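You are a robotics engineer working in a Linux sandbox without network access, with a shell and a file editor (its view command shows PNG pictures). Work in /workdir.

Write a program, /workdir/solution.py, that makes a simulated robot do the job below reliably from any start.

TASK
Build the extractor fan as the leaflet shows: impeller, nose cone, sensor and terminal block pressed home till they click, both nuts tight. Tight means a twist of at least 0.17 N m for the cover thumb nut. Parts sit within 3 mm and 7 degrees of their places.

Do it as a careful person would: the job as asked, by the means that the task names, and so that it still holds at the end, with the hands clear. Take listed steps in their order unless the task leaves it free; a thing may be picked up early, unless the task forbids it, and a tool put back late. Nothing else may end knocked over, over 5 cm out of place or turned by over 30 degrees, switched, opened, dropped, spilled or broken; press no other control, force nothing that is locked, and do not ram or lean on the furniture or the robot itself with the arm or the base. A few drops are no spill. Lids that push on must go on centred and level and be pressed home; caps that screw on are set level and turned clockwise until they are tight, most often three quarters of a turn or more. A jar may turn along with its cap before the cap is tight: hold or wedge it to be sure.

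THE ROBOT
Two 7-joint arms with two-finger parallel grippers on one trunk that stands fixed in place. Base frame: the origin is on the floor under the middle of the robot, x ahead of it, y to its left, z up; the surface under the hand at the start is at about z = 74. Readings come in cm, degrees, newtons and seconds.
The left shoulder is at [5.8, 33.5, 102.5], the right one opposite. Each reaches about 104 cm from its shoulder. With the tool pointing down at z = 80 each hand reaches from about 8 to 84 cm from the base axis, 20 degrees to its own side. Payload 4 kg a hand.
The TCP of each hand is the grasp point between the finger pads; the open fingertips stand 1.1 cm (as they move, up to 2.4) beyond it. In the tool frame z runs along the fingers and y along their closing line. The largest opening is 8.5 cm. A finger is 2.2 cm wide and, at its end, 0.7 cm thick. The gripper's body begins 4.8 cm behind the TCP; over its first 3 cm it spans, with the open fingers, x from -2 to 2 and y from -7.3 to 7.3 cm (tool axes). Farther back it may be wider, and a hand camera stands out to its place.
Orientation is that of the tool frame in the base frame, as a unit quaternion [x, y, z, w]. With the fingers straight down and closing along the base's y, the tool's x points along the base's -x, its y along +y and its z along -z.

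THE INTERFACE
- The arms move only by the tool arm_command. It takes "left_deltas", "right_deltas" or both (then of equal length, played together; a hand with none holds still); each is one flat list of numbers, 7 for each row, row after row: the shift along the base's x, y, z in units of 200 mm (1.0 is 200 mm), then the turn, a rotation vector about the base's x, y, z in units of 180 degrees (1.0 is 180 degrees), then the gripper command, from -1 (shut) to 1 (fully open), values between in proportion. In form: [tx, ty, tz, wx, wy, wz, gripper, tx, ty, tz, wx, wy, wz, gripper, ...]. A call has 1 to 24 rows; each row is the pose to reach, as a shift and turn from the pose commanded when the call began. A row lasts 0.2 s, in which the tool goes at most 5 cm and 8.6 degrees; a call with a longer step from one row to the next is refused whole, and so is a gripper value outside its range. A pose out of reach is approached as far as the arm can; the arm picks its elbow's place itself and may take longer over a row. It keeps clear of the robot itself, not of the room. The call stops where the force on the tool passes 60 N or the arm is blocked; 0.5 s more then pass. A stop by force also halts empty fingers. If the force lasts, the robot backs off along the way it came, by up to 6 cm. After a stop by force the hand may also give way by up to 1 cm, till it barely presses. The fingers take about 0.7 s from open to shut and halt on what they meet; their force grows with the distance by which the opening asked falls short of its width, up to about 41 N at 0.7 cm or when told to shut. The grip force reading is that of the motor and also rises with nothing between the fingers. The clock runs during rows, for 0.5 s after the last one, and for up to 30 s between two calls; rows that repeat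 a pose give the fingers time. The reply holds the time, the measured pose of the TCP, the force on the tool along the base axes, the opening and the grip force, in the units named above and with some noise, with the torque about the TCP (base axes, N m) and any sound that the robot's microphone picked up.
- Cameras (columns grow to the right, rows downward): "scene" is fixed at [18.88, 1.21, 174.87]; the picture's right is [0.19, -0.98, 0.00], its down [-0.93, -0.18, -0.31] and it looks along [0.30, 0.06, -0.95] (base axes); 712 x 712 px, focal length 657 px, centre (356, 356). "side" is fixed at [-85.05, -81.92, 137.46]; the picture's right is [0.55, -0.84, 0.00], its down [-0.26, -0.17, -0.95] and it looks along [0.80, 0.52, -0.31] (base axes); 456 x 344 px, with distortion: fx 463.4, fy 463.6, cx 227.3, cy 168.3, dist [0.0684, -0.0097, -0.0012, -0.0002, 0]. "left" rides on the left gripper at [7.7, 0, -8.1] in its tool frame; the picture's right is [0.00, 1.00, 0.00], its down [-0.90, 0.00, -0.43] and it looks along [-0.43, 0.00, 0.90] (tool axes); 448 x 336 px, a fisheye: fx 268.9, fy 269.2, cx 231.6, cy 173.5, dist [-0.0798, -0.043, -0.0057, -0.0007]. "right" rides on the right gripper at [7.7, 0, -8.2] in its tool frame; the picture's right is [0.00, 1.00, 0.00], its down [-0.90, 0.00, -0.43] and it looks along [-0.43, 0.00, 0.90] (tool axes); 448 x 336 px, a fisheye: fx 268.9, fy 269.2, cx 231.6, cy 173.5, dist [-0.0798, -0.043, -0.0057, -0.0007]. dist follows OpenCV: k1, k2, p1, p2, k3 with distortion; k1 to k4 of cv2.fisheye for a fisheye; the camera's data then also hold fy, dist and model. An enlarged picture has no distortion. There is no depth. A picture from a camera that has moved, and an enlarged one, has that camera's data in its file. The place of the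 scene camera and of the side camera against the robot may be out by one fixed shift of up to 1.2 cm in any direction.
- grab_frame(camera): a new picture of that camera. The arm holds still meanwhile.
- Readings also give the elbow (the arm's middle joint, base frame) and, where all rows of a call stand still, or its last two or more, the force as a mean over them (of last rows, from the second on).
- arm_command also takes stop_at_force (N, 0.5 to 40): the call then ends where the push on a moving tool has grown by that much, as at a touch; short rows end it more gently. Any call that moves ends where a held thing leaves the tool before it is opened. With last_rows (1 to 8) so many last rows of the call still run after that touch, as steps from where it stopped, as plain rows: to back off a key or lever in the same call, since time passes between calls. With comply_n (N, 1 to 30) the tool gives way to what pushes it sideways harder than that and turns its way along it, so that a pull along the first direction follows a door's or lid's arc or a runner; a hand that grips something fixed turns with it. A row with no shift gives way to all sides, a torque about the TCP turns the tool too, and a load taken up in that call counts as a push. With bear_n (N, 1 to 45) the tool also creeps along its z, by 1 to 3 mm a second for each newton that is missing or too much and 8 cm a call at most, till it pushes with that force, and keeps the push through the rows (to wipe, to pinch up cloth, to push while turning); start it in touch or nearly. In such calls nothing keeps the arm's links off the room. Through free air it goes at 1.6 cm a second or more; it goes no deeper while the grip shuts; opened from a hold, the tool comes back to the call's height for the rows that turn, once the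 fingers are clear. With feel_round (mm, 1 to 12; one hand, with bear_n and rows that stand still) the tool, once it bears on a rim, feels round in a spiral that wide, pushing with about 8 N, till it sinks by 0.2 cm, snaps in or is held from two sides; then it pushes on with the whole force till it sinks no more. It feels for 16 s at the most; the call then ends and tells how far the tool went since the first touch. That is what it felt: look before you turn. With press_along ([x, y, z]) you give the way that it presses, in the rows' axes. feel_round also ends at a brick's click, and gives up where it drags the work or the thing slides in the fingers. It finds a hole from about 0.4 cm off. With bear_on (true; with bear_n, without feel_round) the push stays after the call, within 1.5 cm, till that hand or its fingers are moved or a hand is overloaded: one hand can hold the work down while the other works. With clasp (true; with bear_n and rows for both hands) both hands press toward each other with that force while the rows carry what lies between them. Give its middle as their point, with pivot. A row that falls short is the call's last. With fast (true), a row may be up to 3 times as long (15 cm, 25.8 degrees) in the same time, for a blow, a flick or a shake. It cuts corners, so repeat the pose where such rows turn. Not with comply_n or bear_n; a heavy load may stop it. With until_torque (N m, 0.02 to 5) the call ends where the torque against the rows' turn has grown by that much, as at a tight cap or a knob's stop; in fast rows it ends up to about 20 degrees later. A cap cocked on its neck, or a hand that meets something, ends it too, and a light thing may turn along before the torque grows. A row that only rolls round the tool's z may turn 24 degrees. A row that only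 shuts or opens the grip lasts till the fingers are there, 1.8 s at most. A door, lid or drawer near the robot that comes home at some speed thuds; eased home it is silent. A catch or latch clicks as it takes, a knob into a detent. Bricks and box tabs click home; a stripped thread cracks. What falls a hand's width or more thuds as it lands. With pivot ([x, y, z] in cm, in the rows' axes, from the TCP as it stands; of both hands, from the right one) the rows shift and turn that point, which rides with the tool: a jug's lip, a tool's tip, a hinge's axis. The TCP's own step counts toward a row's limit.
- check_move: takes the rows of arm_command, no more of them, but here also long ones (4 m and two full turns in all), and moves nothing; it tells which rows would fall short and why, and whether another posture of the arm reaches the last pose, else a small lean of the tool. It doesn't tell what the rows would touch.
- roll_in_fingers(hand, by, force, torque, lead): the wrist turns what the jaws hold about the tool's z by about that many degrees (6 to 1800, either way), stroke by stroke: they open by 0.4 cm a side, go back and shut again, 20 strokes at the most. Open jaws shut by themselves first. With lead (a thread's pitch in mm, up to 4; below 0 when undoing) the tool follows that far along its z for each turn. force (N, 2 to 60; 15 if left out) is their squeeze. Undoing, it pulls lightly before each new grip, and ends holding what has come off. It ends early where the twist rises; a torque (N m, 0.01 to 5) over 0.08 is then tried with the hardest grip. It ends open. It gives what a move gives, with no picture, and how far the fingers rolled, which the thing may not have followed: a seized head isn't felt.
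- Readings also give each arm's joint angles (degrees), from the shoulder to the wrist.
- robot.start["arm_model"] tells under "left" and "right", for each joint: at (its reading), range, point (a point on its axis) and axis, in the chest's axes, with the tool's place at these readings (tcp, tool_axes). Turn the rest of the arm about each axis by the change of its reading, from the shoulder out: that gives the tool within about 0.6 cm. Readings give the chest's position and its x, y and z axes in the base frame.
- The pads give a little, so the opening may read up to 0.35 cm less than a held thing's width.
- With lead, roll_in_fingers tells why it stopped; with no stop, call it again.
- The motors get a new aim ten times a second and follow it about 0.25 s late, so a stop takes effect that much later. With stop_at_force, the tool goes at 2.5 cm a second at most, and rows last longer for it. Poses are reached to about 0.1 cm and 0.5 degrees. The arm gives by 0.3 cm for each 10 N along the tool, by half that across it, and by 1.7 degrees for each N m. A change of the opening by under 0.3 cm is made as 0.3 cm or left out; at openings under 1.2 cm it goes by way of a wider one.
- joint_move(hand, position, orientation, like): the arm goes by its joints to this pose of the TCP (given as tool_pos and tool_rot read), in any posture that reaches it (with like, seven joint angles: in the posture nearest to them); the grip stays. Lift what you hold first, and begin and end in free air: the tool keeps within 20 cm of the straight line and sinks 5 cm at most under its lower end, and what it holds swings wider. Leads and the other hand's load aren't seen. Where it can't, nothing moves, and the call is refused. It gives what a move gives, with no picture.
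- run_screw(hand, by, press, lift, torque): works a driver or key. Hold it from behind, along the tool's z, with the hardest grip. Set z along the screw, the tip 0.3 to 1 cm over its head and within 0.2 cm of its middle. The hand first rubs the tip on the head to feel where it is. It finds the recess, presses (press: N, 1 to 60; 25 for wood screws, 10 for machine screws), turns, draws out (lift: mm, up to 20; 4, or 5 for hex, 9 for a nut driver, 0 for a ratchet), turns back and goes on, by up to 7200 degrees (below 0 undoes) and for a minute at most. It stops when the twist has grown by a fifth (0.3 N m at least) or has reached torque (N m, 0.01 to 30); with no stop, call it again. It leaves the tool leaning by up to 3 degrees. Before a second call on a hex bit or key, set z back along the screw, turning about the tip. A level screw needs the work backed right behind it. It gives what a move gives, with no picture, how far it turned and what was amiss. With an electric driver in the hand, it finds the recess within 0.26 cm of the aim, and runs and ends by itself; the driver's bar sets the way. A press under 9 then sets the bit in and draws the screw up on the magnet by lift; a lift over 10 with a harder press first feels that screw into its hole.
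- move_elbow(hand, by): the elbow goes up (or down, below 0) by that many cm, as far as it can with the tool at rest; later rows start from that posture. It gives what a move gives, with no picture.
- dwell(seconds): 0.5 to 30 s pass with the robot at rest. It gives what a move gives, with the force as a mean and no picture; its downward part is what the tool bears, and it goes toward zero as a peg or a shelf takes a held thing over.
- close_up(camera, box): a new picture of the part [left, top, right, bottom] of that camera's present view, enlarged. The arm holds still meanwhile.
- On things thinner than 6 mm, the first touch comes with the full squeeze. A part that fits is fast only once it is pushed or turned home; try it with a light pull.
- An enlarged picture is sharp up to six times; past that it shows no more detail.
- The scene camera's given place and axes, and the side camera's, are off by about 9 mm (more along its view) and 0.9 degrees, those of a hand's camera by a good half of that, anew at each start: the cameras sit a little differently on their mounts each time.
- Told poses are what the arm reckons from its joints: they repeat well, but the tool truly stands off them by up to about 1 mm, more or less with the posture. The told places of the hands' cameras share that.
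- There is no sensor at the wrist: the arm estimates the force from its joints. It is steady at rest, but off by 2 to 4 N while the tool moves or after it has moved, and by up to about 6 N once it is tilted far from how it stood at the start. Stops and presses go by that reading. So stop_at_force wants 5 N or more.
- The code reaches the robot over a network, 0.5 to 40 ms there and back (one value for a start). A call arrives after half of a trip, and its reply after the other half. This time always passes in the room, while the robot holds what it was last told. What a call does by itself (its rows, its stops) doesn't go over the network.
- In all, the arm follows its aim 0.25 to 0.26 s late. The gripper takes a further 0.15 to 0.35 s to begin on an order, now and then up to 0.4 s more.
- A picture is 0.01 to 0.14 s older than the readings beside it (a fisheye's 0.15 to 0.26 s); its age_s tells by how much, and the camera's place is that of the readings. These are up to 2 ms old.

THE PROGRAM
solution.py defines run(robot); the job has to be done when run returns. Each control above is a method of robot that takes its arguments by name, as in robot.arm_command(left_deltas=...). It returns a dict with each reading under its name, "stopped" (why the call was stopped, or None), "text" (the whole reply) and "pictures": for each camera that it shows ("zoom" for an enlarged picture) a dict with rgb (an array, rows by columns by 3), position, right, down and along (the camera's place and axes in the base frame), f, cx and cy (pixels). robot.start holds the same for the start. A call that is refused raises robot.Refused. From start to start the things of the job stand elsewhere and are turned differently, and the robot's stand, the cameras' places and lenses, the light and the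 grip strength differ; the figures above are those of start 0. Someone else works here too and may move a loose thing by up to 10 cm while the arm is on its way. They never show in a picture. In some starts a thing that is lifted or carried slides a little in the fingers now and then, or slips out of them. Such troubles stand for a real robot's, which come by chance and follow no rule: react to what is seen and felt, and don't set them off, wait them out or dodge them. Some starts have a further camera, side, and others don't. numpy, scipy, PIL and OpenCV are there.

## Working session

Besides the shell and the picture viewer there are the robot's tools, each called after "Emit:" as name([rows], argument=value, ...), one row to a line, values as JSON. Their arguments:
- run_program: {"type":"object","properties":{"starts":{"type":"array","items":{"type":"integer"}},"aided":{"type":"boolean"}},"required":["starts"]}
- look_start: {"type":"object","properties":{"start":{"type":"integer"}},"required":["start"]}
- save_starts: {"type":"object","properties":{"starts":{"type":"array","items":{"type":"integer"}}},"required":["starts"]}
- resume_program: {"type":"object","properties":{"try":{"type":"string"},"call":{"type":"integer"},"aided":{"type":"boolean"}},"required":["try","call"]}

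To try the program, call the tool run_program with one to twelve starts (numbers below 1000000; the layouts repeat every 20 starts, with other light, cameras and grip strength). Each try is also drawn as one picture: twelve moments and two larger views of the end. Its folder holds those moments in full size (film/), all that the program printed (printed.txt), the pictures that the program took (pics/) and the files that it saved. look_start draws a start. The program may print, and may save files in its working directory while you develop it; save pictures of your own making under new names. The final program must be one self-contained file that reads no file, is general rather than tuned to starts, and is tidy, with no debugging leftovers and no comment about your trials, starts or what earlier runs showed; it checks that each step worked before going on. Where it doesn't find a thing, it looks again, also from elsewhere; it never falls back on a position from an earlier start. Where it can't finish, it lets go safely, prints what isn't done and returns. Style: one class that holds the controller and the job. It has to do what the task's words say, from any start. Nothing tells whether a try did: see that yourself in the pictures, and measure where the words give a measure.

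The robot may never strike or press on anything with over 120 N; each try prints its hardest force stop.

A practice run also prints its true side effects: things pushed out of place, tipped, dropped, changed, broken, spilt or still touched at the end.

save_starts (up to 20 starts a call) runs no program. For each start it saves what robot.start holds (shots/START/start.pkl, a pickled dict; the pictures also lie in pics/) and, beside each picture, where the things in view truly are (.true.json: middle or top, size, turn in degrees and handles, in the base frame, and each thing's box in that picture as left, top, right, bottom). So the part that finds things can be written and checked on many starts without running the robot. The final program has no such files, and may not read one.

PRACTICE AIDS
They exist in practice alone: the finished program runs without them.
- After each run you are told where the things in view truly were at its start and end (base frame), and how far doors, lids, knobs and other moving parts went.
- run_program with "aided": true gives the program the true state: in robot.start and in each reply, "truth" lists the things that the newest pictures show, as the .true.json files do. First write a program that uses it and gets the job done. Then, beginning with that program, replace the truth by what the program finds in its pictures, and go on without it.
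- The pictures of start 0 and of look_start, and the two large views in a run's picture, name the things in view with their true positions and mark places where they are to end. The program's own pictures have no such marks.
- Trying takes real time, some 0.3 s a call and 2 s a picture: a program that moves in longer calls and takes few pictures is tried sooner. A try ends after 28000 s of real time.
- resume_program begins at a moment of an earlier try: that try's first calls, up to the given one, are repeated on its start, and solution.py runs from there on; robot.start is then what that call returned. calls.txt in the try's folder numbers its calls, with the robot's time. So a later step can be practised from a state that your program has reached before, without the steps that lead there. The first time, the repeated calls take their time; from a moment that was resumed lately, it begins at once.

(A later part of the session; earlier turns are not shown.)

```bash
cd /workdir; sed -n 95,240p runs/046_start107/log.txt | cut -c1-220
```

```text
# scan[<genexpr>] motor [0.85 0.48 0.4 ] | err[-0.34 -0.05  0.04] yaw=-79.0 tilt=0 foot=74.4
# fit[take_stock] motor 0.53 [ 0.08  0.18 -0.  ] [ 0.   0.  -5.7] | err[-0.26  0.14  0.04] yaw=-79.0 tilt=0 foot=74.4
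# scan[<genexpr>] nose cone [0.95 0.45 0.25] | err[-0.24  0.15  0.09] yaw=-79.0 tilt=0 foot=74.4
# fit[take_stock] nose cone 0.86 [ 0.02 -0.1   0.  ] [-0.  -0.   3.2] | err[-0.22  0.06  0.09] yaw=-79.0 tilt=0 foot=74.4
62 dwell {'seconds': 0.5}
# MARK install motor 62 t 138.10 cpu 51.14
# choose present left motor seating_grasps 1.23 open 5.20 hd -21 lean 0 strain 0.13
# choose pick left motor seating_grasps 1.23 open 5.20 hd -21 lean 0 strain 0.13
63 arm_command {'left_deltas': 12} t=142.9 pos=[37.0, 23.8, 81.96] F=[1.2, -0.6, 1.1] T=[0.05, -0.01, -0.06] w=5.24 g=0.1 q=[-137.9, -29.5, -140.4, 126.4, -33.1, 34.8, 42.3]
64 dwell {'seconds': 0.5}
65 close_up {'camera': 'left', 'box': [166, 123, 300, 258]}
# fit[pick] motor LOST 0.14 | err[-3.16  0.84  0.04] yaw=-81.0 tilt=0 foot=74.4
!! Trouble: the motor is not where it was.
66 arm_command {'left_deltas': 1} t=145.8 pos=[37.0, 23.78, 82.01] F=[0.9, -0.4, 1.5] T=[0.05, -0.02, -0.09] w=6.26 g=0.1 q=[-138.0, -29.3, -140.5, 126.4, -33.0, 34.7, 42.8]
67 arm_command {'left_deltas': 4} t=147.1 pos=[37.02, 23.81, 86.0] F=[2.0, -1.5, -0.4] T=[0.08, 0.17, -0.06] w=6.26 g=0.0 q=[-132.4, -24.5, -134.2, 123.7, -26.5, 41.8, 37.0]
68 arm_command {'left_deltas': 13} t=150.3 pos=[34.74, 5.59, 107.19] F=[1.2, 0.6, 0.4] T=[-0.13, 0.19, 0.08] w=8.53 g=0.0 q=[-82.2, -10.5, -121.9, 96.4, 0.4, 67.2, -41.1]
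69 dwell {'seconds': 0.5}
70 close_up {'camera': 'left', 'box': [122, 22, 340, 250]}
# scan[find_plate] plate [0.75 0.24] | err[-0.1  -0.01  0.09] yaw=-83.0 tilt=0 foot=74.0
# fit[find_plate] plate 0.88 [ 0.02 -0.01  0.  ] [ 0.   0.  -0.3] | err[-0.08 -0.02  0.09] yaw=-83.0 tilt=0 foot=74.0
71 arm_command {'left_deltas': 12} t=160.1 pos=[39.86, 31.6, 107.16] F=[1.7, 0.0, 1.1] T=[0.01, 0.04, 0.01] w=8.53 g=0.1 q=[-90.3, 17.9, -111.3, 107.6, 23.3, 66.7, -27.0]
72 dwell {'seconds': 0.5}
73 close_up {'camera': 'left', 'box': [122, 22, 340, 250]}
# scan[look_again] parts tray [0.97 0.53] | err[-0.04  0.15 -0.07] yaw=-79.0 tilt=0 foot=74.0
# fit[look_again] parts tray 1.00 [ 0.04  0.03 -0.01] [0.  0.  0.4] | err[-0.    0.18 -0.08] yaw=-79.0 tilt=0 foot=74.0
# scan[<genexpr>] impeller [1.49 0.67 0.64] | err[-0.1   0.08  0.07] yaw=-79.0 tilt=0 foot=74.4
# fit[take_stock] impeller 0.90 [ 0.01  0.   -0.  ] [ 0. -0.  1.] | err[-0.09  0.09  0.07] yaw=-79.0 tilt=0 foot=74.4
# scan[<genexpr>] timer board [0.94 0.62 0.47] | err[-0.3  -0.02  0.04] yaw=-79.0 tilt=0 foot=74.4
# fit[take_stock] timer board 0.48 [-0.05  0.15 -0.  ] [-0.  -0.  -4.8] | err[-0.35  0.14  0.04] yaw=-79.0 tilt=0 foot=74.4
# scan[<genexpr>] terminal block [1.81 0.89 0.52] | err[-0.1  -0.12  0.02] yaw=-13.0 tilt=90 foot=74.4
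# fit[take_stock] terminal block 0.81 [-0.    0.03 -0.  ] [ 0.  -0.   0.4] | err[-0.1  -0.08  0.02] yaw=-13.0 tilt=90 foot=74.4
# scan[<genexpr>] capacitor [1.25 0.85 0.36] | err[-0.1   0.08  0.04] yaw=-65.0 tilt=0 foot=74.4
# fit[take_stock] capacitor 0.77 [ 0.04  0.01 -0.  ] [ 0.  -0.   5.3] | err[-0.06  0.09  0.04] yaw=-65.0 tilt=0 foot=74.4
# scan[<genexpr>] sensor [1.75 1.04 0.95] | err[-0.2   0.08  0.02] yaw=-132.0 tilt=90 foot=74.4
# fit[take_stock] sensor 0.93 [ 0.01 -0.04 -0.  ] [-0.   0.   0.4] | err[-0.2   0.04  0.02] yaw=-132.0 tilt=90 foot=74.4
# scan[<genexpr>] motor [0.85 0.54 0.35] | err[-0.2  -0.02  0.04] yaw=-81.0 tilt=0 foot=74.4
# scan[<genexpr>] nose cone [0.92 0.46 0.22] | err[-0.2   0.18  0.09] yaw=-79.0 tilt=0 foot=74.4
# fit[take_stock] nose cone 0.91 [ 0.03 -0.08  0.  ] [-0.   0.   6.3] | err[-0.17  0.1   0.09] yaw=-79.0 tilt=0 foot=74.4
74 dwell {'seconds': 0.5}
# MARK install motor 74 t 170.90 cpu 68.64
75 arm_command {'left_deltas': 5} t=172.5 pos=[32.55, 23.86, 107.25] F=[1.6, -0.1, 0.6] T=[0.0, -0.03, -0.01] w=8.53 g=0.0 q=[-96.9, 18.4, -136.6, 113.8, 23.3, 69.9, -46.2]
76 dwell {'seconds': 0.5}
77 close_up {'camera': 'left', 'box': [121, 26, 341, 255]}
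# scan[<genexpr>] motor [0.83 0.56 0.15] | err[-0.06 -0.06  0.04] yaw=-81.0 tilt=0 foot=74.4
# scan[<genexpr>] motor [0.63 0.59 0.49] | err[12.64 10.04  0.73] yaw=-81.0 tilt=0 foot=74.4
# scan[<genexpr>] motor [0.56 0.5  0.48] | err[12.84  9.74  0.04] yaw=-81.0 tilt=0 foot=74.4
# scan[<genexpr>] motor [0.72 0.68 0.62] | err[-0.56  0.74 -0.28] yaw=-81.0 tilt=0 foot=74.4
# scan[<genexpr>] motor [0.97 0.55 0.18] | err[-0.06 -0.06  0.04] yaw=-81.0 tilt=0 foot=74.4
78 arm_command {'left_deltas': 12} t=186.7 pos=[42.91, 24.75, 83.65] F=[1.9, -1.1, -0.7] T=[0.17, 0.18, 0.05] w=8.53 g=0.0 q=[-135.1, -35.9, -128.9, 115.5, -38.5, 46.9, -4.0]
79 dwell {'seconds': 0.5}
80 close_up {'camera': 'left', 'box': [175, 160, 292, 278]}
81 arm_command {'left_deltas': 8} t=190.1 pos=[34.65, 24.54, 83.69] F=[2.8, -0.3, 0.3] T=[-0.05, 0.34, -0.01] w=8.53 g=0.0 q=[-137.8, -24.0, -140.7, 129.7, -27.7, 34.5, 35.1]
82 dwell {'seconds': 0.5}
83 close_up {'camera': 'left', 'box': [162, 31, 299, 167]}
84 arm_command {'left_deltas': 8} t=193.5 pos=[41.43, 19.8, 83.66] F=[2.0, 0.7, 0.7] T=[-0.19, 0.26, 0.04] w=8.53 g=0.0 q=[-140.8, -30.1, -149.2, 115.6, -23.1, 40.6, 73.1]
85 dwell {'seconds': 0.5}
86 close_up {'camera': 'left', 'box': [174, 160, 291, 278]}
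# scan[<genexpr>] motor [1.22] | err[-0.16  0.04  0.04] yaw=-81.0 tilt=0 foot=74.4
# scan[<genexpr>] motor [0.87] | err[-0.16 -0.06  0.04] yaw=-81.0 tilt=0 foot=74.4
# scan[<genexpr>] motor [1.09] | err[ 0.04 -0.06  0.04] yaw=-81.0 tilt=0 foot=74.4
# scan[<genexpr>] motor [0.93] | err[0.44 0.44 1.04] yaw=-81.0 tilt=0 foot=74.4
# scan[<genexpr>] motor [0.71] | err[-0.06 -0.16  1.04] yaw=-81.0 tilt=0 foot=74.4
# scan[<genexpr>] motor [0.83] | err[ 0.24 -0.56  1.04] yaw=-81.0 tilt=0 foot=74.4
# scan[<genexpr>] motor [0.9] | err[0.24 0.34 0.66] yaw=-81.0 tilt=0 foot=74.4
# scan[<genexpr>] motor [0.6] | err[ 0.04 -0.16  0.66] yaw=-81.0 tilt=0 foot=74.4
# scan[<genexpr>] motor [0.94] | err[ 0.14 -0.46  0.66] yaw=-81.0 tilt=0 foot=74.4
# scan[<genexpr>] motor [0.83] | err[0.64 0.54 1.66] yaw=-81.0 tilt=0 foot=74.4
# scan[<genexpr>] motor [0.45] | err[ 0.54 -0.06  1.66] yaw=-81.0 tilt=0 foot=74.4
# scan[<genexpr>] motor [0.87] | err[ 0.44 -0.86  1.66] yaw=-81.0 tilt=0 foot=74.4
# scan[<genexpr>] motor [0.46] | err[0.54 0.44 0.66] yaw=-81.0 tilt=0 foot=74.4
# scan[<genexpr>] motor [0.38] | err[ 0.14 -0.36  0.66] yaw=-81.0 tilt=0 foot=74.4
# scan[<genexpr>] motor [0.38] | err[ 1.44 -1.66  0.66] yaw=-81.0 tilt=0 foot=74.4
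# scan[<genexpr>] motor [0.39] | err[0.24 0.04 1.66] yaw=-81.0 tilt=0 foot=74.4
# scan[<genexpr>] motor [0.29] | err[ 0.14 -0.06  1.66] yaw=-81.0 tilt=0 foot=74.4
# scan[<genexpr>] motor [0.35] | err[ 1.64 -2.16  1.66] yaw=-81.0 tilt=0 foot=74.4
# scan[<genexpr>] motor [0.39] | err[-1.36 -1.06  0.04] yaw=-81.0 tilt=0 foot=74.4
# scan[<genexpr>] motor [0.29] | err[ 0.24 -2.26  0.04] yaw=-81.0 tilt=0 foot=74.4
# scan[<genexpr>] motor [0.28] | err[-0.16  0.24  0.04] yaw=-81.0 tilt=0 foot=74.4
# scan[<genexpr>] motor [0.39] | err[-0.86 -0.66  1.04] yaw=-81.0 tilt=0 foot=74.4
# scan[<genexpr>] motor [0.22] | err[-0.26 -2.36  1.04] yaw=-81.0 tilt=0 foot=74.4
# scan[<genexpr>] motor [0.24] | err[-0.26  0.74  1.04] yaw=-81.0 tilt=0 foot=74.4
# scan[<genexpr>] motor [0.54] | err[-0.06  0.04 -0.05] yaw=-81.0 tilt=0 foot=74.4
# scan[<genexpr>] motor [0.39] | err[-0.56  0.74 -0.05] yaw=-81.0 tilt=0 foot=74.4
# scan[<genexpr>] motor [0.42] | err[-0.26  0.34 -0.05] yaw=-81.0 tilt=0 foot=74.4
# scan[<genexpr>] motor [0.45] | err[0.34 0.34 0.95] yaw=-81.0 tilt=0 foot=74.4
# scan[<genexpr>] motor [0.28] | err[-0.56  0.24  0.95] yaw=-81.0 tilt=0 foot=74.4
# scan[<genexpr>] motor [0.35] | err[ 1.34 -0.56  0.95] yaw=-81.0 tilt=0 foot=74.4
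# scan[<genexpr>] motor [0.93] | err[-0.06  0.14 -0.11] yaw=-81.0 tilt=0 foot=74.4
# scan[<genexpr>] motor [0.6] | err[-0.56  0.14 -0.11] yaw=-81.0 tilt=0 foot=74.4
# scan[<genexpr>] motor [0.98] | err[-0.06  0.04 -0.11] yaw=-81.0 tilt=0 foot=74.4
# scan[<genexpr>] motor [0.9] | err[0.44 0.34 0.89] yaw=-81.0 tilt=0 foot=74.4
# scan[<genexpr>] motor [0.44] | err[ 0.04 -0.06  0.89] yaw=-81.0 tilt=0 foot=74.4
# scan[<genexpr>] motor [0.94] | err[ 0.24 -0.56  0.89] yaw=-81.0 tilt=0 foot=74.4
# scan[<genexpr>] motor [0.91] | err[0.54 0.54 0.04] yaw=-81.0 tilt=0 foot=74.4
# scan[<genexpr>] motor [0.67] | err[-0.06 -0.16  0.04] yaw=-81.0 tilt=0 foot=74.4
# scan[<genexpr>] motor [0.83] | err[ 0.34 -0.76  0.04] yaw=-81.0 tilt=0 foot=74.4
# scan[<genexpr>] motor [0.74] | err[1.14 0.64 1.04] yaw=-81.0 tilt=0 foot=74.4
# scan[<genexpr>] motor [0.57] | err[-0.16 -0.16  1.04] yaw=-81.0 tilt=0 foot=74.4
# scan[<genexpr>] motor [0.67] | err[ 0.44 -1.36  1.04] yaw=-81.0 tilt=0 foot=74.4
# fit[<genexpr>] motor 0.49 [ 0.08 -0.05 -0.03] [ 1.9  0.4 -3.7] | err[-0.09 -0.01  0.01] yaw=-81.0 tilt=0 foot=74.4
# fit[<genexpr>] motor 0.52 [-0.51 -0.38 -0.96] [ 0.2 -0.4 -2.3] | err[-0.07  0.06  0.08] yaw=-81.0 tilt=0 foot=74.4
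# fit[<genexpr>] motor 0.33 [-0.18  0.35 -0.51] [-11.2  -3.4   7. ] | err[-0.04 -0.11  0.15] yaw=-81.0 tilt=0 foot=74.4
# fit[<genexpr>] motor 0.22 [0.02 0.11 0.15] [-4.3  3.  -7.2] | err[ 0.46 -0.75  1.8 ] yaw=-81.0 tilt=0 foot=74.4
# fit[<genexpr>] motor 0.23 [-0.01  0.   -0.07] [  5.  -13.8   1.2] | err[0.53 0.44 0.59] yaw=-81.0 tilt=0 foot=74.4
# fit[<genexpr>] motor 0.18 [ 0.24 -0.19  0.24] [ 2.9 -5.8  8. ] | err[ 0.47 -0.15  1.9 ] yaw=-81.0 tilt=0 foot=74.4
# fit[<genexpr>] motor 0.17 [0.22 0.11 0.13] [ 5.5 -1.2  0.2] | err[-1.14 -0.95  0.16] yaw=-81.0 tilt=0 foot=74.4
# fit[<genexpr>] motor 0.17 [ 0.25 -0.02  0.04] [-0.1 -2.   1.9] | err[-0.61 -0.68  1.07] yaw=-81.0 tilt=0 foot=74.4
# fit[<genexpr>] motor 0.19 [ 0.01 -0.07 -0.02] [  2.9 -10.5  -1. ] | err[-0.05 -0.04 -0.07] yaw=-81.0 tilt=0 foot=74.4
# fit[<genexpr>] motor 0.21 [ 0.39  0.27 -0.11] [  9.3 -17.2  -8.4] | err[0.73 0.61 0.84] yaw=-81.0 tilt=0 foot=74.4
# fit[<genexpr>] motor 0.26 [-0.1   0.09 -0.23] [-8.1  3.2 -7. ] | err[-0.16  0.12 -0.34] yaw=-81.0 tilt=0 foot=74.4
# fit[<genexpr>] motor 0.18 [-0.12  0.22  0.09] [ 3.1 -0.2  9.8] | err[ 0.12 -0.34  0.98] yaw=-81.0 tilt=0 foot=74.4
# fit[<genexpr>] motor 0.42 [-0.53 -0.42 -1.24] [ 0.3 -0.4  8.6] | err[ 0.    0.11 -1.2 ] yaw=-81.0 tilt=0 foot=74.4
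# fit[<genexpr>] motor 0.22 [ 0.39  0.1  -0.21] [ 2.6 -8.2 -6. ] | err[1.52 0.74 0.83] yaw=-81.0 tilt=0 foot=74.4
# fit[<genexpr>] motor 0.51 [-0.01 -0.06 -0.07] [ 1.9  0.8 -4.1] | err[-0.09 -0.    0.01] yaw=-81.0 tilt=0 foot=74.4
# fit[<genexpr>] motor 0.49 [-0.02 -0.01  0.01] [ 1.9  2.3 10.3] | err[-0.09  0.06 -1.33] yaw=-81.0 tilt=0 foot=74.4
# fit[<genexpr>] motor 0.49 [-0.  0. -0.] [ 0.1  0.2 -3.5] | err[-0.09 -0.01  0.01] yaw=-81.0 tilt=0 foot=74.4
# fit[<genexpr>] motor 0.48 [0.   0.02 0.07] [ 0.4  1.5 10.9] | err[-0.09  0.06 -1.33] yaw=-81.0 tilt=0 foot=74.4
# fit[<genexpr>] motor 0.42 [-0.    0.09 -0.12] [-11.4  -4.9   8.3] | err[-0.05 -0.03  0.03] yaw=-81.0 tilt=0 foot=74.4
# fit[<genexpr>] motor 0.57 [ 0.11 -0.21 -0.18] [-10.9  -6.4  -0.3] | err[-0.12  0.08 -1.38] yaw=-81.0 tilt=0 foot=74.4
# fit[<genexpr>] motor 0.49 [ 0.02 -0.03  0.02] [-18.9  -0.1   5.9] | err[-0.07 -0.03  0.04] yaw=-81.0 tilt=0 foot=74.4
# fit[<genexpr>] motor 0.42 [ 0.02 -0.03 -0.02] [ -6.9 -10.8  -2.8] | err[-0.07 -0.04 -0.01] yaw=-81.0 tilt=0 foot=74.4
# fit[<genexpr>] motor 0.55 [0.04 0.02 0.03] [  7.4 -15.5  -8.4] | err[-0.05  0.02  0.04] yaw=-81.0 tilt=0 foot=74.4
# fit[<genexpr>] motor 0.55 [-0.01  0.04  0.01] [18.5  0.6  2.8] | err[-0.1   0.03  0.02] yaw=-81.0 tilt=0 foot=74.4
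# fit[<genexpr>] motor 0.49 [-0.02  0.   -0.01] [10.1 17.7 -0.2] | err[-0.11  0.    0.01] yaw=-81.0 tilt=0 foot=74.4
# fit[<genexpr>] motor 0.50 [ 0.01 -0.02  0.01] [-10.4  16.9   0.9] | err[-0.08 -0.02  0.02] yaw=-81.0 tilt=0 foot=74.4
# fit[<genexpr>] motor 0.49 [ 0. -0.  0.] [-0.2  0.1 -3.2] | err[-0.09 -0.01  0.01] yaw=-81.0 tilt=0 foot=74.4
# fit[<genexpr>] motor 0.50 [ 0.02 -0.02  0.02] [-18.8  -0.3   6.2] | err[-0.07 -0.03  0.04] yaw=-81.0 tilt=0 foot=74.4
# fit[<genexpr>] motor 0.42 [ 0.02 -0.03 -0.02] [ -6.5 -10.9  -2.4] | err[-0.07 -0.03 -0.  ] yaw=-81.0 tilt=0 foot=74.4
# fit[<genexpr>] motor 0.56 [0.04 0.03 0.01] [  9.1 -14.4   4. ] | err[-0.05  0.02  0.03] yaw=-81.0 tilt=0 foot=74.4
# fit[<genexpr>] motor 0.58 [-0.01  0.04  0.  ] [18.4 -0.3  1.4] | err[-0.1   0.03  0.02] yaw=-81.0 tilt=0 foot=74.4
# fit[<genexpr>] motor 0.50 [-0.01  0.01 -0.01] [10.  17.5  0.3] | err[-0.1  0.   0. ] yaw=-81.0 tilt=0 foot=74.4
# fit[<genexpr>] motor 0.50 [ 0.01 -0.01  0.  ] [-10.3  16.9   1. ] | err[-0.08 -0.01  0.01] yaw=-81.0 tilt=0 foot=74.4
# fit[<genexpr>] motor 0.48 [ 0.01  0.   -0.  ] [-0.2  0.  -3.6] | err[-0.08 -0.01  0.01] yaw=-81.0 tilt=0 foot=74.4
# fit[<genexpr>] motor 0.47 [-0.03 -0.02 -0.03] [-18.8  -1.3   4. ] | err[-0.07 -0.05  0.01] yaw=-81.0 tilt=0 foot=74.4
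# fit[<genexpr>] motor 0.42 [-0.03 -0.01 -0.06] [ -9.3 -14.5  -2.3] | err[-0.08 -0.04 -0.02] yaw=-81.0 tilt=0 foot=74.4
# fit[<genexpr>] motor 0.45 [-0.    0.03 -0.02] [  8.5 -16.7   5.1] | err[-0.05  0.01  0.02] yaw=-81.0 tilt=0 foot=74.4
# fit[<genexpr>] motor 0.54 [-0.05  0.06 -0.01] [16.3 -3.6  2.3] | err[-0.1   0.03  0.02] yaw=-81.0 tilt=0 foot=74.4
# fit[<genexpr>] motor 0.51 [-0.04  0.03 -0.02] [ 8.  13.2 -2.9] | err[-0.08  0.    0.01] yaw=-81.0 tilt=0 foot=74.4
# fit[<genexpr>] motor 0.49 [-0.05  0.01 -0.02] [-12.4  13.3  -0.1] | err[-0.09 -0.02  0.01] yaw=-81.0 tilt=0 foot=74.4
# fit[<genexpr>] motor 0.45 [-0.02  0.    0.  ] [-1.8 -2.2 -6.7] | err[-0.06 -0.02  0.04] yaw=-81.0 tilt=0 foot=74.4
# EXAMINE motor [40.04 22.94 76.34] True [(0.58, 0)] rest [(0.56, 1.0)] | err[-0.11  0.04  0.04] yaw=-81.0 tilt=0 foot=74.4 my tilt 0
87 arm_command {'left_deltas': 19} t=214.1 pos=[55.11, 34.51, 83.35] F=[0.2, -1.3, -1.4] T=[-0.07, -0.14, 0.14] w=8.53 g=0.1 q=[-152.2, -50.1, -123.3, 93.2, -46.2, 63.0, -6.6]
88 dwell {'seconds': 0.5}
89 close_up {'camera': 'left', 'box': [175, 160, 292, 278]}
90 arm_command {'left_deltas': 8} t=217.5 pos=[47.25, 32.26, 83.35] F=[2.1, 0.8, 0.5] T=[-0.18, 0.19, -0.02] w=8.53 g=0.0 q=[-150.2, -38.3, -132.3, 109.5, -37.8, 48.9, 39.4]
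91 dwell {'seconds': 0.5}
```

```bash
cd /workdir; sed -n 1020,1500p dev/core.py
```

```text
            return None, 0
        pose, share = fits[0]
        resting, resting_share = self.fit(views, name, settled(name, pose, self.floor(middle(name, pose))))
        return resting if resting_share > share - .08 else pose, share

    def measure(self, view, name, known):
        """The pose of a thing that is thought to lie at a known one, or within a finger's width of it."""
        fits = [self.fit([view], name, known, window=.4)]
        if fits[0][1] < .9:
            offsets = np.vstack([circle(.55, 0)[::2, :3], circle(1.05, 0)[::2, :3]])
            fits += [self.fit([view], name, shift(*offset) @ known, window=.4) for offset in offsets]
        pose, share = max(fits, key=second)
        if share < .55:
            raise Mishap(f'the {name} is not where it was')
        return pose

    def check_plate(self, hand, point, size):
        """Measures the plate afresh round a point."""
        name, seat = self.landmark()
        view = self.picture(hand, point, size)
        self.note_plate(self.measure(view, name, level(self.where['plate'], self.table) @ seat) @ inv(seat))

    def check_load(self, hand):
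        """Measures how the part sits in the fingers, where it may have slid."""
        load = self.held[hand]
        name = load.name
        view = self.picture(hand, middle(name, self.pose(hand) @ load.pose), 2 * SHAPES[name].radius + 2)
        known, axes = view.tool @ load.pose, view.tool[:3, :3]
        pose, share = self.fit([view], name, known, (.3, .05, .01, .3, .3, 2), .3, axes)
        if norm(middle(name, pose) - middle(name, known)) > .1 or share < .45:
            pose, share = self.fit([view], name, known, (.1, .05, .5, .5, 5, 2), .8, axes)
        if share < .4:
            raise Mishap(f'the {name} sits askew in the fingers')
        load.pose = inv(view.tool) @ pose

    def find_top(self, hand, name):
        """Looks at the faces that may be a part's top till it sees the marks; what is left is the hidden one."""
        known = self.where[name]
        poses = [turned(name, known, angle * known[:3, 0])
                 for angle in ((0, 180, 90, 270) if name == 'terminal block' else (0, 180))]
        unseen = [pose for pose in poses if pose[2, 2] < -.35]
        for pose in (pose for pose in poses if pose[2, 2] >= -.35):
            centre = middle(name, pose)
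            view = self.look(hand, name, centre, self.bearing(hand, centre) if pose[2, 2] > .9 else azimuth(pose[:, 2]))
            pose = self.measure(view, name, pose)
            marks = self.marks(view, name, pose)
            if marks is None:
                unseen.append(pose)
            elif marks > .12:
                unseen = [pose]
                break
        if not unseen:
            raise Mishap(f'the top of the {name} was not found')
        self.where[name] = unseen[0]

    # ------------------------------------------------------------ planning

    def effort(self, hand, tool):
        """Near 0 for an easy posture, 10 for one that is not possible."""
        strain = self.strain(hand, tool)
        return 2 * strain ** 2 if strain < .9 else 10

    def crowding(self, tool, opening, ignore):
        """Near 0 with room round the hand, 10 and more where it touches something."""
        points = carry(tool, wire(gripper(opening)))
        lowest = points[points[:, 2].argmin()]
        room = self.clearance(points, ignore) if lowest[2] > self.floor(lowest) else -1
        return 10 - room if room < .05 else .3 / room

    def cost(self, hand, tool, opening, ignore=()):
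        crowding = self.crowding(tool, opening, ignore)
        return crowding if crowding >= 10 else crowding + self.effort(hand, tool)

    def placing(self, hand, name, grip, width, per_degree=0.):
        """(cost, twin) of the best way to seat a part that lies in the hand at the pose `grip`."""
        options = []
        for twin in twins(name):
            tool = self.where['plate'] @ STEPS[name].seat @ twin @ inv(grip)
            cost = self.cost(hand, tool, width + .7, [name, 'motor', 'impeller'])
            options.append((cost + per_degree * norm(turn_between(self.pose(hand), tool)), twin))
        return min(options, key=first)

    def off_floor(self, tool, width):
        """A grasp, raised a little where its fingertips would meet the floor."""
        tips = carry(tool, [(x, y, fingertip(width)) for x in (-1.1, 1.1) for y in (-width / 2 - .7, width / 2 + .7)])
        return shift(z=np.clip(max(self.floor(tip) + .1 - tip[2] for tip in tips), 0, 1)) @ tool

    def seating_grasps(self, hand, name, pose):
        """(tool pose, width, further cost) of the grasps from which a part can go straight to its seat."""
        grasps = []
        for (heading, width, height), lean in product(STEPS[name].grips, (0, -12, 12, -24, 24)):
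            tip = pointing_down((0, 0, height + 1.1 * np.sin(np.radians(abs(lean)))), heading, lean)
            tool = tip @ shift(z=-fingertip(width))
            further = abs(lean) / 12 + self.placing(hand, name, inv(tool), width)[0]
            grasps += [(self.off_floor(pose @ twin @ tool, width), width, further) for twin in twins(name)]
        return grasps

    def turning_grasps(self, hand, name, pose):
        """Grasps from which a lean of 60 degrees stands a part up, or lays it down if it is upside down."""
        length, grasps = SHAPES[name].height, []
        waist = max(.44 * length, 1.1)
        spins = azimuth(-pose[2]) + np.arange(0, 360, 15) if is_round(name) else range(0, 360, 90)
        for spin in spins:
            depth, half, _ = hull(name, turn(z=-spin)).max(0)
            if pose[2, 2] > -.3:
                tip = pointing_down((min(depth - .7, .5), 0, waist), 0, 60)
            else:
                tip = pointing_down((min(depth - 1.1, .3), 0, min(length - .7, waist + .5)), 0, 150)
            tool = pose @ turn(z=spin) @ tip @ shift(z=-fingertip(2 * half))
            if tool[2, 2] < -.45:
                grasps.append((self.off_floor(tool, 2 * half), 2 * half, 5 * abs(tool[2, 1])))
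        return grasps

    def flat_grasps(self, hand, name, pose):
        """Grasps of a fallen part from above: along its axis, across it, or by its ends where they are flat."""
        steep, flat, grasps = abs(pose[2, 2]) > .85, abs(pose[2, 2]) < .3, []
        plumb = turned(name, pose, steep * swing(pose[:3, 2], (0, 0, pose[2, 2])))
        centre, points = middle(name, pose), hull(name, plumb)
        waist = .4 * np.ptp(points[:, 2])
        apart = 90 if steep or flat and (STEPS[name].marked or not is_round(name)) else 180
        for heading in np.arange(0, 360, 30 if steep and is_round(name) else apart):
            heading += azimuth(plumb[:, 0 if steep else 2])
            width = np.ptp(carry(turn(z=-heading), points)[:, 1])
            for height, aside in product(np.arange(.1, waist * (1 + .8 * steep), .35), (0, -.45, .45, -.8, .8)):
                tip = pointing_down(np.r_[centre[:2], points[:, 2].min() + height], heading) @ shift(x=aside)
                tool = pose @ inv(plumb) @ tip @ shift(z=-fingertip(width))
                grasps.append((self.off_floor(tool, width), width, 2 * aside ** 2 + 2 * max(height - waist, 0)))
        return grasps

    def choose(self, hand, name, grasps, pose):
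        """The best grasp of a part at a pose and the opening to come in with; rather new than tried."""
        best = Record(cost=np.inf)
        for tool, width, cost in sorted(grasps(hand, name, pose), key=itemgetter(2)):
            cost += norm(turn_between(self.pose(hand), tool)) / 900
            cost += 2 * sum(alike(tool, tried, .7) for tried in self.tried)
            if cost + .3 < best.cost:
                shut = self.crowding(tool, width, [name])
                crowding, gap = min((.3 / gap + max(shut, self.crowding(tool, width + gap, [name])), gap)
                                    for gap in (1.4, .7, .3))
                cost += crowding + (self.effort(hand, tool) if cost + crowding < best.cost else 0)
                if cost < best.cost:
                    best = Record(tool=tool, width=width, opening=width + gap, cost=cost)
        return best

    def free_spots(self, hand, lean):
        """(cost, tool pose) of the ways to set the load down on a clear part of its tray."""
        load, options = self.held[hand], []
        spots = carry(self.where[STEPS[load.name].tray],
                      list(product(np.linspace(-7, 7, 5), np.linspace(-10, 10, 6), [1])))
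        ring = circle(SHAPES[load.name].radius, 0)[:, :3]
        for room, spot in sorted(((self.clearance(spot + ring), spot) for spot in spots), key=first, reverse=True):
            if options and room < 1.3:
                break
            for heading in range(-150, 151, 30):
                tool = pointing_down((0, 0, 0), heading, lean)
                tool[:3, 3] = (*(spot - middle(load.name, tool @ load.pose))[:2],
                               self.table + TRAY_FLOOR - hull(load.name, tool @ load.pose)[:, 2].min())
                cost = self.cost(hand, shift(z=.1) @ tool, load.width + 1.4)
                if cost < 10 and self.clearance(hull(load.name, tool @ load.pose)) > .5:
                    options.append((cost, tool))
        if not options:
            raise Mishap(f'no room to set the {load.name} down')
        return options

    # ------------------------------------------------------------ handling

    def pick(self, hand, name, grasps):
        """Takes a part, after a last look at it from just above."""
        size = 2 * SHAPES[name].radius + 3
        for _ in range(4):
            planned = self.where[name]
            grasp = self.choose(hand, name, grasps, planned)
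            if grasp.cost >= 10:
                raise Mishap(f'no way to take the {name}')
            rise = hull(name, planned)[:, 2].max() + 1.5 - carry(grasp.tool, wire(gripper(grasp.width)))[:, 2].min()
            back = shift(z=rise / grasp.tool[2, 2])
            self.travel(hand, grasp.tool @ back, grasp.opening)
            centre = middle(name, planned)
            lying = self.where[name] = self.measure(self.picture(hand, centre, size), name, planned)
            if norm(middle(name, lying) - centre) < .4:
                break
        else:
            raise Mishap(f'the {name} does not stay put')
        del self.where[name]
        self.tried.append(grasp.tool)
        tool = shift(*middle(name, lying) - centre) @ grasp.tool
        if not is_round(name) or lying[2, 2] < .9:
            tool = lying @ inv(planned) @ grasp.tool
        self.move(hand, tool @ back)
        self.move(hand, tool, .5, stop_at_force=10)
        if norm(self.pose(hand)[:3, 3] - tool[:3, 3]) > .3:
            raise Mishap(f'the fingers met something at the {name}')
        if abs(self.grip(hand, 0) - grasp.width + .1) > .35:
            raise Mishap(f'the fingers missed the {name}')
        view = self.picture(hand, middle(name, lying), size - 1)
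        grip = inv(view.tool) @ lying
        grip[1, 3] -= middle(name, grip)[1]
        lying, _ = self.fit([view], name, view.tool @ grip, (.2, .2, .01, .1, .1, 3))
        self.held[hand] = Record(name=name, pose=inv(view.tool) @ lying, width=grasp.width, origin=view.tool)
        self.move(hand, shift(z=2) @ self.aim[hand], 1.)

    def put(self, hand, tool):
        """Sets the load down."""
        load = self.held[hand]
        self.travel(hand, shift(z=1.5) @ tool)
        self.move(hand, shift(z=-.3) @ tool, .2, stop_at_force=6)
        self.last_seen = middle(load.name, tool @ load.pose)
        self.where[load.name] = settled(load.name, tool @ load.pose, self.floor(self.last_seen))
        self.back_off(hand, load.width + 1.4)

    def touch(self, hand, name):
        """Sets the shut fingers on top of a part."""
        pose = self.where[name]
        top = np.r_[middle(name, pose)[:2], hull(name, pose)[:, 2].max() + fingertip(0)]
        tool = min((pointing_down(top, heading) for heading in range(-180, 180, 15)), key=lambda tool:
                   self.cost(hand, tool, 0, [name]) + norm(turn_between(self.pose(hand), tool)) / 300)
        self.travel(hand, shift(z=1.5) @ tool, 0)
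        self.move(hand, shift(z=-.6) @ tool, .2, stop_at_force=6)

    def shove(self, hand, name):
        """Pushes a part that is hemmed in to where it has more room, with the shut fingers."""
        points, centre, options = hull(name, self.where[name]), middle(name, self.where[name]), []
        low, top = points[:, 2].min(), points[:, 2].max()
        for heading, height in product(range(0, 360, 15), np.arange(low + .2, top - .12, .25)):
            way = carry(turn(z=heading), (1, 0, 0))
            room = [self.clearance(points + length * way, [name]) for length in (0, .3, .6, 1, 1.5, 2)]
            if min(room) > min(room[0], 0) - .05:
                behind = centre + (((points - centre) @ way).min() - 1.35) * way
                for tool in (pointing_down(np.r_[behind[:2], height + fingertip(0)], heading + k) for k in (0, 180)):
                    end = shift(*2.25 * way) @ tool
                    cost = max(self.cost(hand, tool, 0), self.crowding(end, 0, [name]))
                    cost += 2 * sum(alike(tool, tried, .7) for tried in self.tried)
                    if cost < 10:
                        options.append((cost + (height - low) / 2 - 2 * room[-1], tool, end))
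        if not options:
            raise Mishap(f'no way to get at the {name}')
        _, tool, end = min(options, key=first)
        self.tried.append(tool)
        self.travel(hand, shift(z=top + 1 - low) @ tool, 0)
        if not self.move(hand, tool, .3, stop_at_force=6)['stopped']:
            self.move(hand, end, .3, stop_at_force=8)
        self.move(hand, shift(z=3) @ self.aim[hand], 1.)
        del self.where[name]
        self.last_seen = centre + (end - tool)[:3, 3]
        self.search(hand, name)

    def present(self, hand, name):
        """Shifts and turns a part till it stands and can be taken for its seat."""
        shifted = False
        for _ in range(8):
            if STEPS[name].marked:
                self.find_top(hand, name)
            pose = self.where[name]
            upright = pose[2, 2] > .75
            grasps = self.seating_grasps if upright else self.turning_grasps
            cost = self.choose(hand, name, grasps, pose).cost
            shifted = (not upright and cost > (10 if shifted else 3)
                       and self.choose(hand, name, self.flat_grasps, pose).cost < 10)
            if shifted:
                self.pick(hand, name, self.flat_grasps)
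                grip = self.held[hand].pose
                self.put(hand, min(self.free_spots(hand, 0), key=lambda spot: spot[0] + self.choose(
                    hand, name, grasps, settled(name, spot[1] @ grip, self.table + TRAY_FLOOR)).cost)[1])
            elif cost >= 10:
                self.shove(hand, name)
            elif upright:
                return
            else:
                self.pick(hand, name, grasps)
                self.put(hand, min(self.free_spots(hand, 60), key=first)[1])
        raise Mishap(f'the {name} does not stand up')

    def press(self, hand, name, forces):
        """Presses straight down in stages, till the part clicks, and eases off again."""
        lowest = self.pose(hand)[2, 3] - STEPS[name].depth
        for force in forces:
            if 'snap' in self.heard or self.pose(hand)[2, 3] < lowest:
                break
            way = (self.read(hand, 'ft_force') - (0, 0, force)) / STIFFNESS
            self.move(hand, shift(*np.clip(way, -1, 1)) @ self.aim[hand], .2)
        if 'snap' in self.heard:
            self.clicked.add(name)
        self.move(hand, self.pose(hand), .5)

    def wiggle(self, hand):
        """Circles a little under a growing push, so that the load slides off the lip of its seat and into it."""
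        poses = [turn(z=45 * k)[:3, 0] * .05 * min(3, k, 20 - k) - (0, 0, .3 + .02 * k) for k in range(1, 21)]
        poses = [shift(*offset) @ self.aim[hand] for offset in poses]
        if not self.follow(hand, poses)['stopped']:
            self.aim[hand] = poses[-1]
        self.move(hand, self.pose(hand), .5)

    def insert(self, hand):
        """Lowers the load into its seat, pushes it down and lets go."""
        load = self.held[hand]
        name, job = load.name, STEPS[load.name]
        per_degree = .001 if is_round(name) else .01
        place = job.seat @ self.placing(hand, name, load.pose, load.width, per_degree)[1]
        hover = 9.3 if name == 'cover' else max(job.depth + 1.3, HEADROOM + .2 - job.seat[2, 3])
        aside, size = (6, 20) if name == 'cover' else (0, 12)

        def goal(height):
            return shift(z=height) @ self.where['plate'] @ place @ inv(load.pose)

        def gap():
            return self.pose(hand)[2, 3] - goal(0)[2, 3]

        for nudge in ((0, 0), (0, 0), (.2, 0), (-.2, 0), (0, .2), (0, -.2)):
            self.travel(hand, shift(*-aside * goal(0)[:2, 0]) @ goal(hover))
            self.check_load(hand)
            self.check_plate(hand, (self.where['plate'] @ place)[:3, 3] + (0, 0, .5), size)
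            nudge = shift(*nudge)
            self.move(hand, goal(hover) @ nudge)
            self.heard.clear()
            if not self.move(hand, goal(job.depth + .3) @ nudge, .5, stop_at_force=8)['stopped']:
                self.move(hand, goal(-.3) @ nudge, .2, stop_at_force=8)
                if gap() > min(job.depth - .3, .7):
                    self.wiggle(hand)
                    self.move(hand, shift(z=-.3 - gap()) @ self.aim[hand], .2, stop_at_force=8)
            if gap() < job.depth - .22:
                break
        else:
            raise Mishap(f'the {name} does not go into its seat')
        if job.clicks or gap() > .12 and not job.thread:
            self.press(hand, name, (14, 22, 30) if job.clicks else (10, 18))
        self.seated[name] = place
        self.note_plate(self.where['plate'])
        self.last_seen = middle(name, self.where[name])
        self.back_off(hand, load.width + .7)

    def standing_proud(self, hand, name):
        """How high over its seat a part sits, from a picture."""
        known = self.where[name]
        view = self.picture(hand, middle(name, known), 2 * SHAPES[name].radius + 2.5)
        pose, share = max((self.fit([view], name, shift(z=height) @ known, (.02, .02, .5, 1, 1, 5), .4)
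                           for height in (0, .6)), key=second)
        if share < .45:
            del self.seated[name]
            raise Mishap(f'the {name} is not in its seat')
        return pose[2, 3] - known[2, 3]

    def press_home(self, hand, name):
        """Presses on a seated part with shut fingers till it has clicked or lies down in its seat."""
        clicks = STEPS[name].clicks
        for attempt in range(3):
            if name in self.clicked:
                return
            proud = self.standing_proud(hand, name) > (.3 if attempt else .22)
            if attempt == 2 or not (clicks or proud):
                break
            self.touch(hand, name)
            self.press(hand, name, (14, 22, 30, 38) + (46, 53) * clicks)
            self.move(hand, shift(z=2.5) @ self.aim[hand], 1.)
            self.grip(hand, 8.5)
        if proud:
            del self.seated[name]
            raise Mishap(f'the {name} does not go home')

    def screw_on(self, name):
        """Runs a nut down its stud till it sits on the cover, then tightens it."""
        def grip(height, heading=0.):
            return pointing_down(carry(self.where[name], (0, 0, 1.1 + fingertip(2.5) + height)), heading)

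        hand = min(SIDE, key=lambda hand: self.strain(hand, grip(0)) + .15 * (hand not in self.busy))
        heading, resists, gap = 40 - 25 * SIDE[hand], False, STEPS[name].thread
        for _ in range(8):
            self.travel(hand, grip(gap + 3, heading), 3.9)
            self.check_plate(hand, self.where[name][:3, 3], 13)
            gap = self.standing_proud(hand, name)
            down = resists and gap < STEPS[name].thread / 2
            self.move(hand, grip(gap + 3, heading))
            self.move(hand, grip(gap, heading), .5, stop_at_force=8)
            by, force, torque = (60, 40, TIGHT) if down else (900, 20, .08)
            reply = self.call('roll_in_fingers', hand=hand, by=by, force=force, torque=torque,
                              lead=10 * THREAD_PITCH)
            self.aim[hand] = self.pose(hand)
            self.back_off(hand, 3.9)
            self.aim[hand] = self.pose(hand)
            resists = down or 'twist' in str(reply['stopped'])
            if down and 'twist' in str(reply['stopped']):
                return
        raise Mishap(f'the {name} does not get tight')

    # ------------------------------------------------------------ the job

    def prepare(self):
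        """Calibrates each hand on the empty plate and takes stock of the tray on its side."""
        trays = {}
        for hand in sorted(self.busy):
            self.unwind(hand)
            self.busy.discard(hand)
        for hand in ('right', 'left'):
            self.calibrate(hand)
            trays[hand] = self.find_tray(hand)
        hands = sorted(trays, key=lambda hand: self.scan(
            trays[hand][1], 'impeller', shift(z=TRAY_FLOOR), trays[hand][0][:3, 3], 14)[0][0])
        for hand, tray in zip(hands, ('cover tray', 'parts tray')):
            self.worker[tray] = hand
            self.take_stock(tray, *trays[hand])

    def install(self, name):
        """One attempt at a step of the leaflet, from wherever the part now is."""
        job = STEPS[name]
        hand = self.worker[job.tray]
        if name not in self.where:
            self.search(hand, name)
            place = inv(self.where['plate'] @ job.seat) @ self.where[name]
            if norm(place[:2, 3]) < .5 and place[2, 3] < .8 * job.depth and place[2, 2] > .99:
                self.seated[name] = job.seat @ min(twins(name), key=lambda twin: norm(turn_between(twin, place)))
                self.note_plate(self.where['plate'])
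        if name not in self.seated:
            self.last_seen = middle(name, self.where[name])
            self.present(hand, name)
            self.pick(hand, name, self.seating_grasps)
            self.insert(hand)
        if job.thread:
            self.screw_on(name)
        else:
            self.press_home(hand, name)

    def let_go(self):
        """Puts back what a hand holds, or opens it and lifts it clear."""
        for hand in sorted(self.busy):
            self.aim[hand] = self.pose(hand)
            if self.held[hand]:
                self.put(hand, self.held[hand].origin)
            else:
                self.back_off(hand, max(self.read(hand, 'opening') + 1, 3), 4)

    def look_again(self, name):
        """After a mishap anything may have moved, and a fallen part may hide the plate or the tray."""
        tray = STEPS[name].tray
        hand, known = self.worker[tray], self.where[tray]
        with suppress(Mishap):
            self.find_plate(hand)
        view = self.overview(hand, known[:3, 3])
        score, pose = self.scan(view, tray, np.eye(4), known[:3, 3], 12, 2)[0]
        if name not in self.clicked:
            self.seated.pop(name, None)
        self.take_stock(tray, self.fit([view], tray, pose if score > .7 else known)[0], view, name)

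    def persist(self, task, recovery=lambda: None, attempts=6):
        for attempt in range(attempts):
            try:
                if attempt:
                    self.let_go()
                    recovery()
                return task()
            except Mishap as mishap:
                print(f'Trouble: {mishap}.')
        raise Mishap('giving up')

    def build(self):
        try:
            self.persist(self.prepare, attempts=3)
            for name in list(STEPS)[len(self.finished):]:
                self.last_seen = self.where[STEPS[name].tray][:3, 3]
                self.persist(lambda: self.install(name), lambda: self.look_again(name))
                self.finished.append(name)
        except Mishap:
            with suppress(Mishap):
                self.let_go()
        for hand in sorted(self.busy):
            with suppress(Mishap):
                self.park(hand)
        left_over = [name for name in STEPS if name not in self.finished]
        left_over += [f'click of the {name}' for name in self.finished
                      if STEPS[name].clicks and name not in self.clicked]
        print('Not done: ' + ', '.join(left_over) if left_over else 'The fan is built.')


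def run(robot):
    FanBuilder(robot).build()
```

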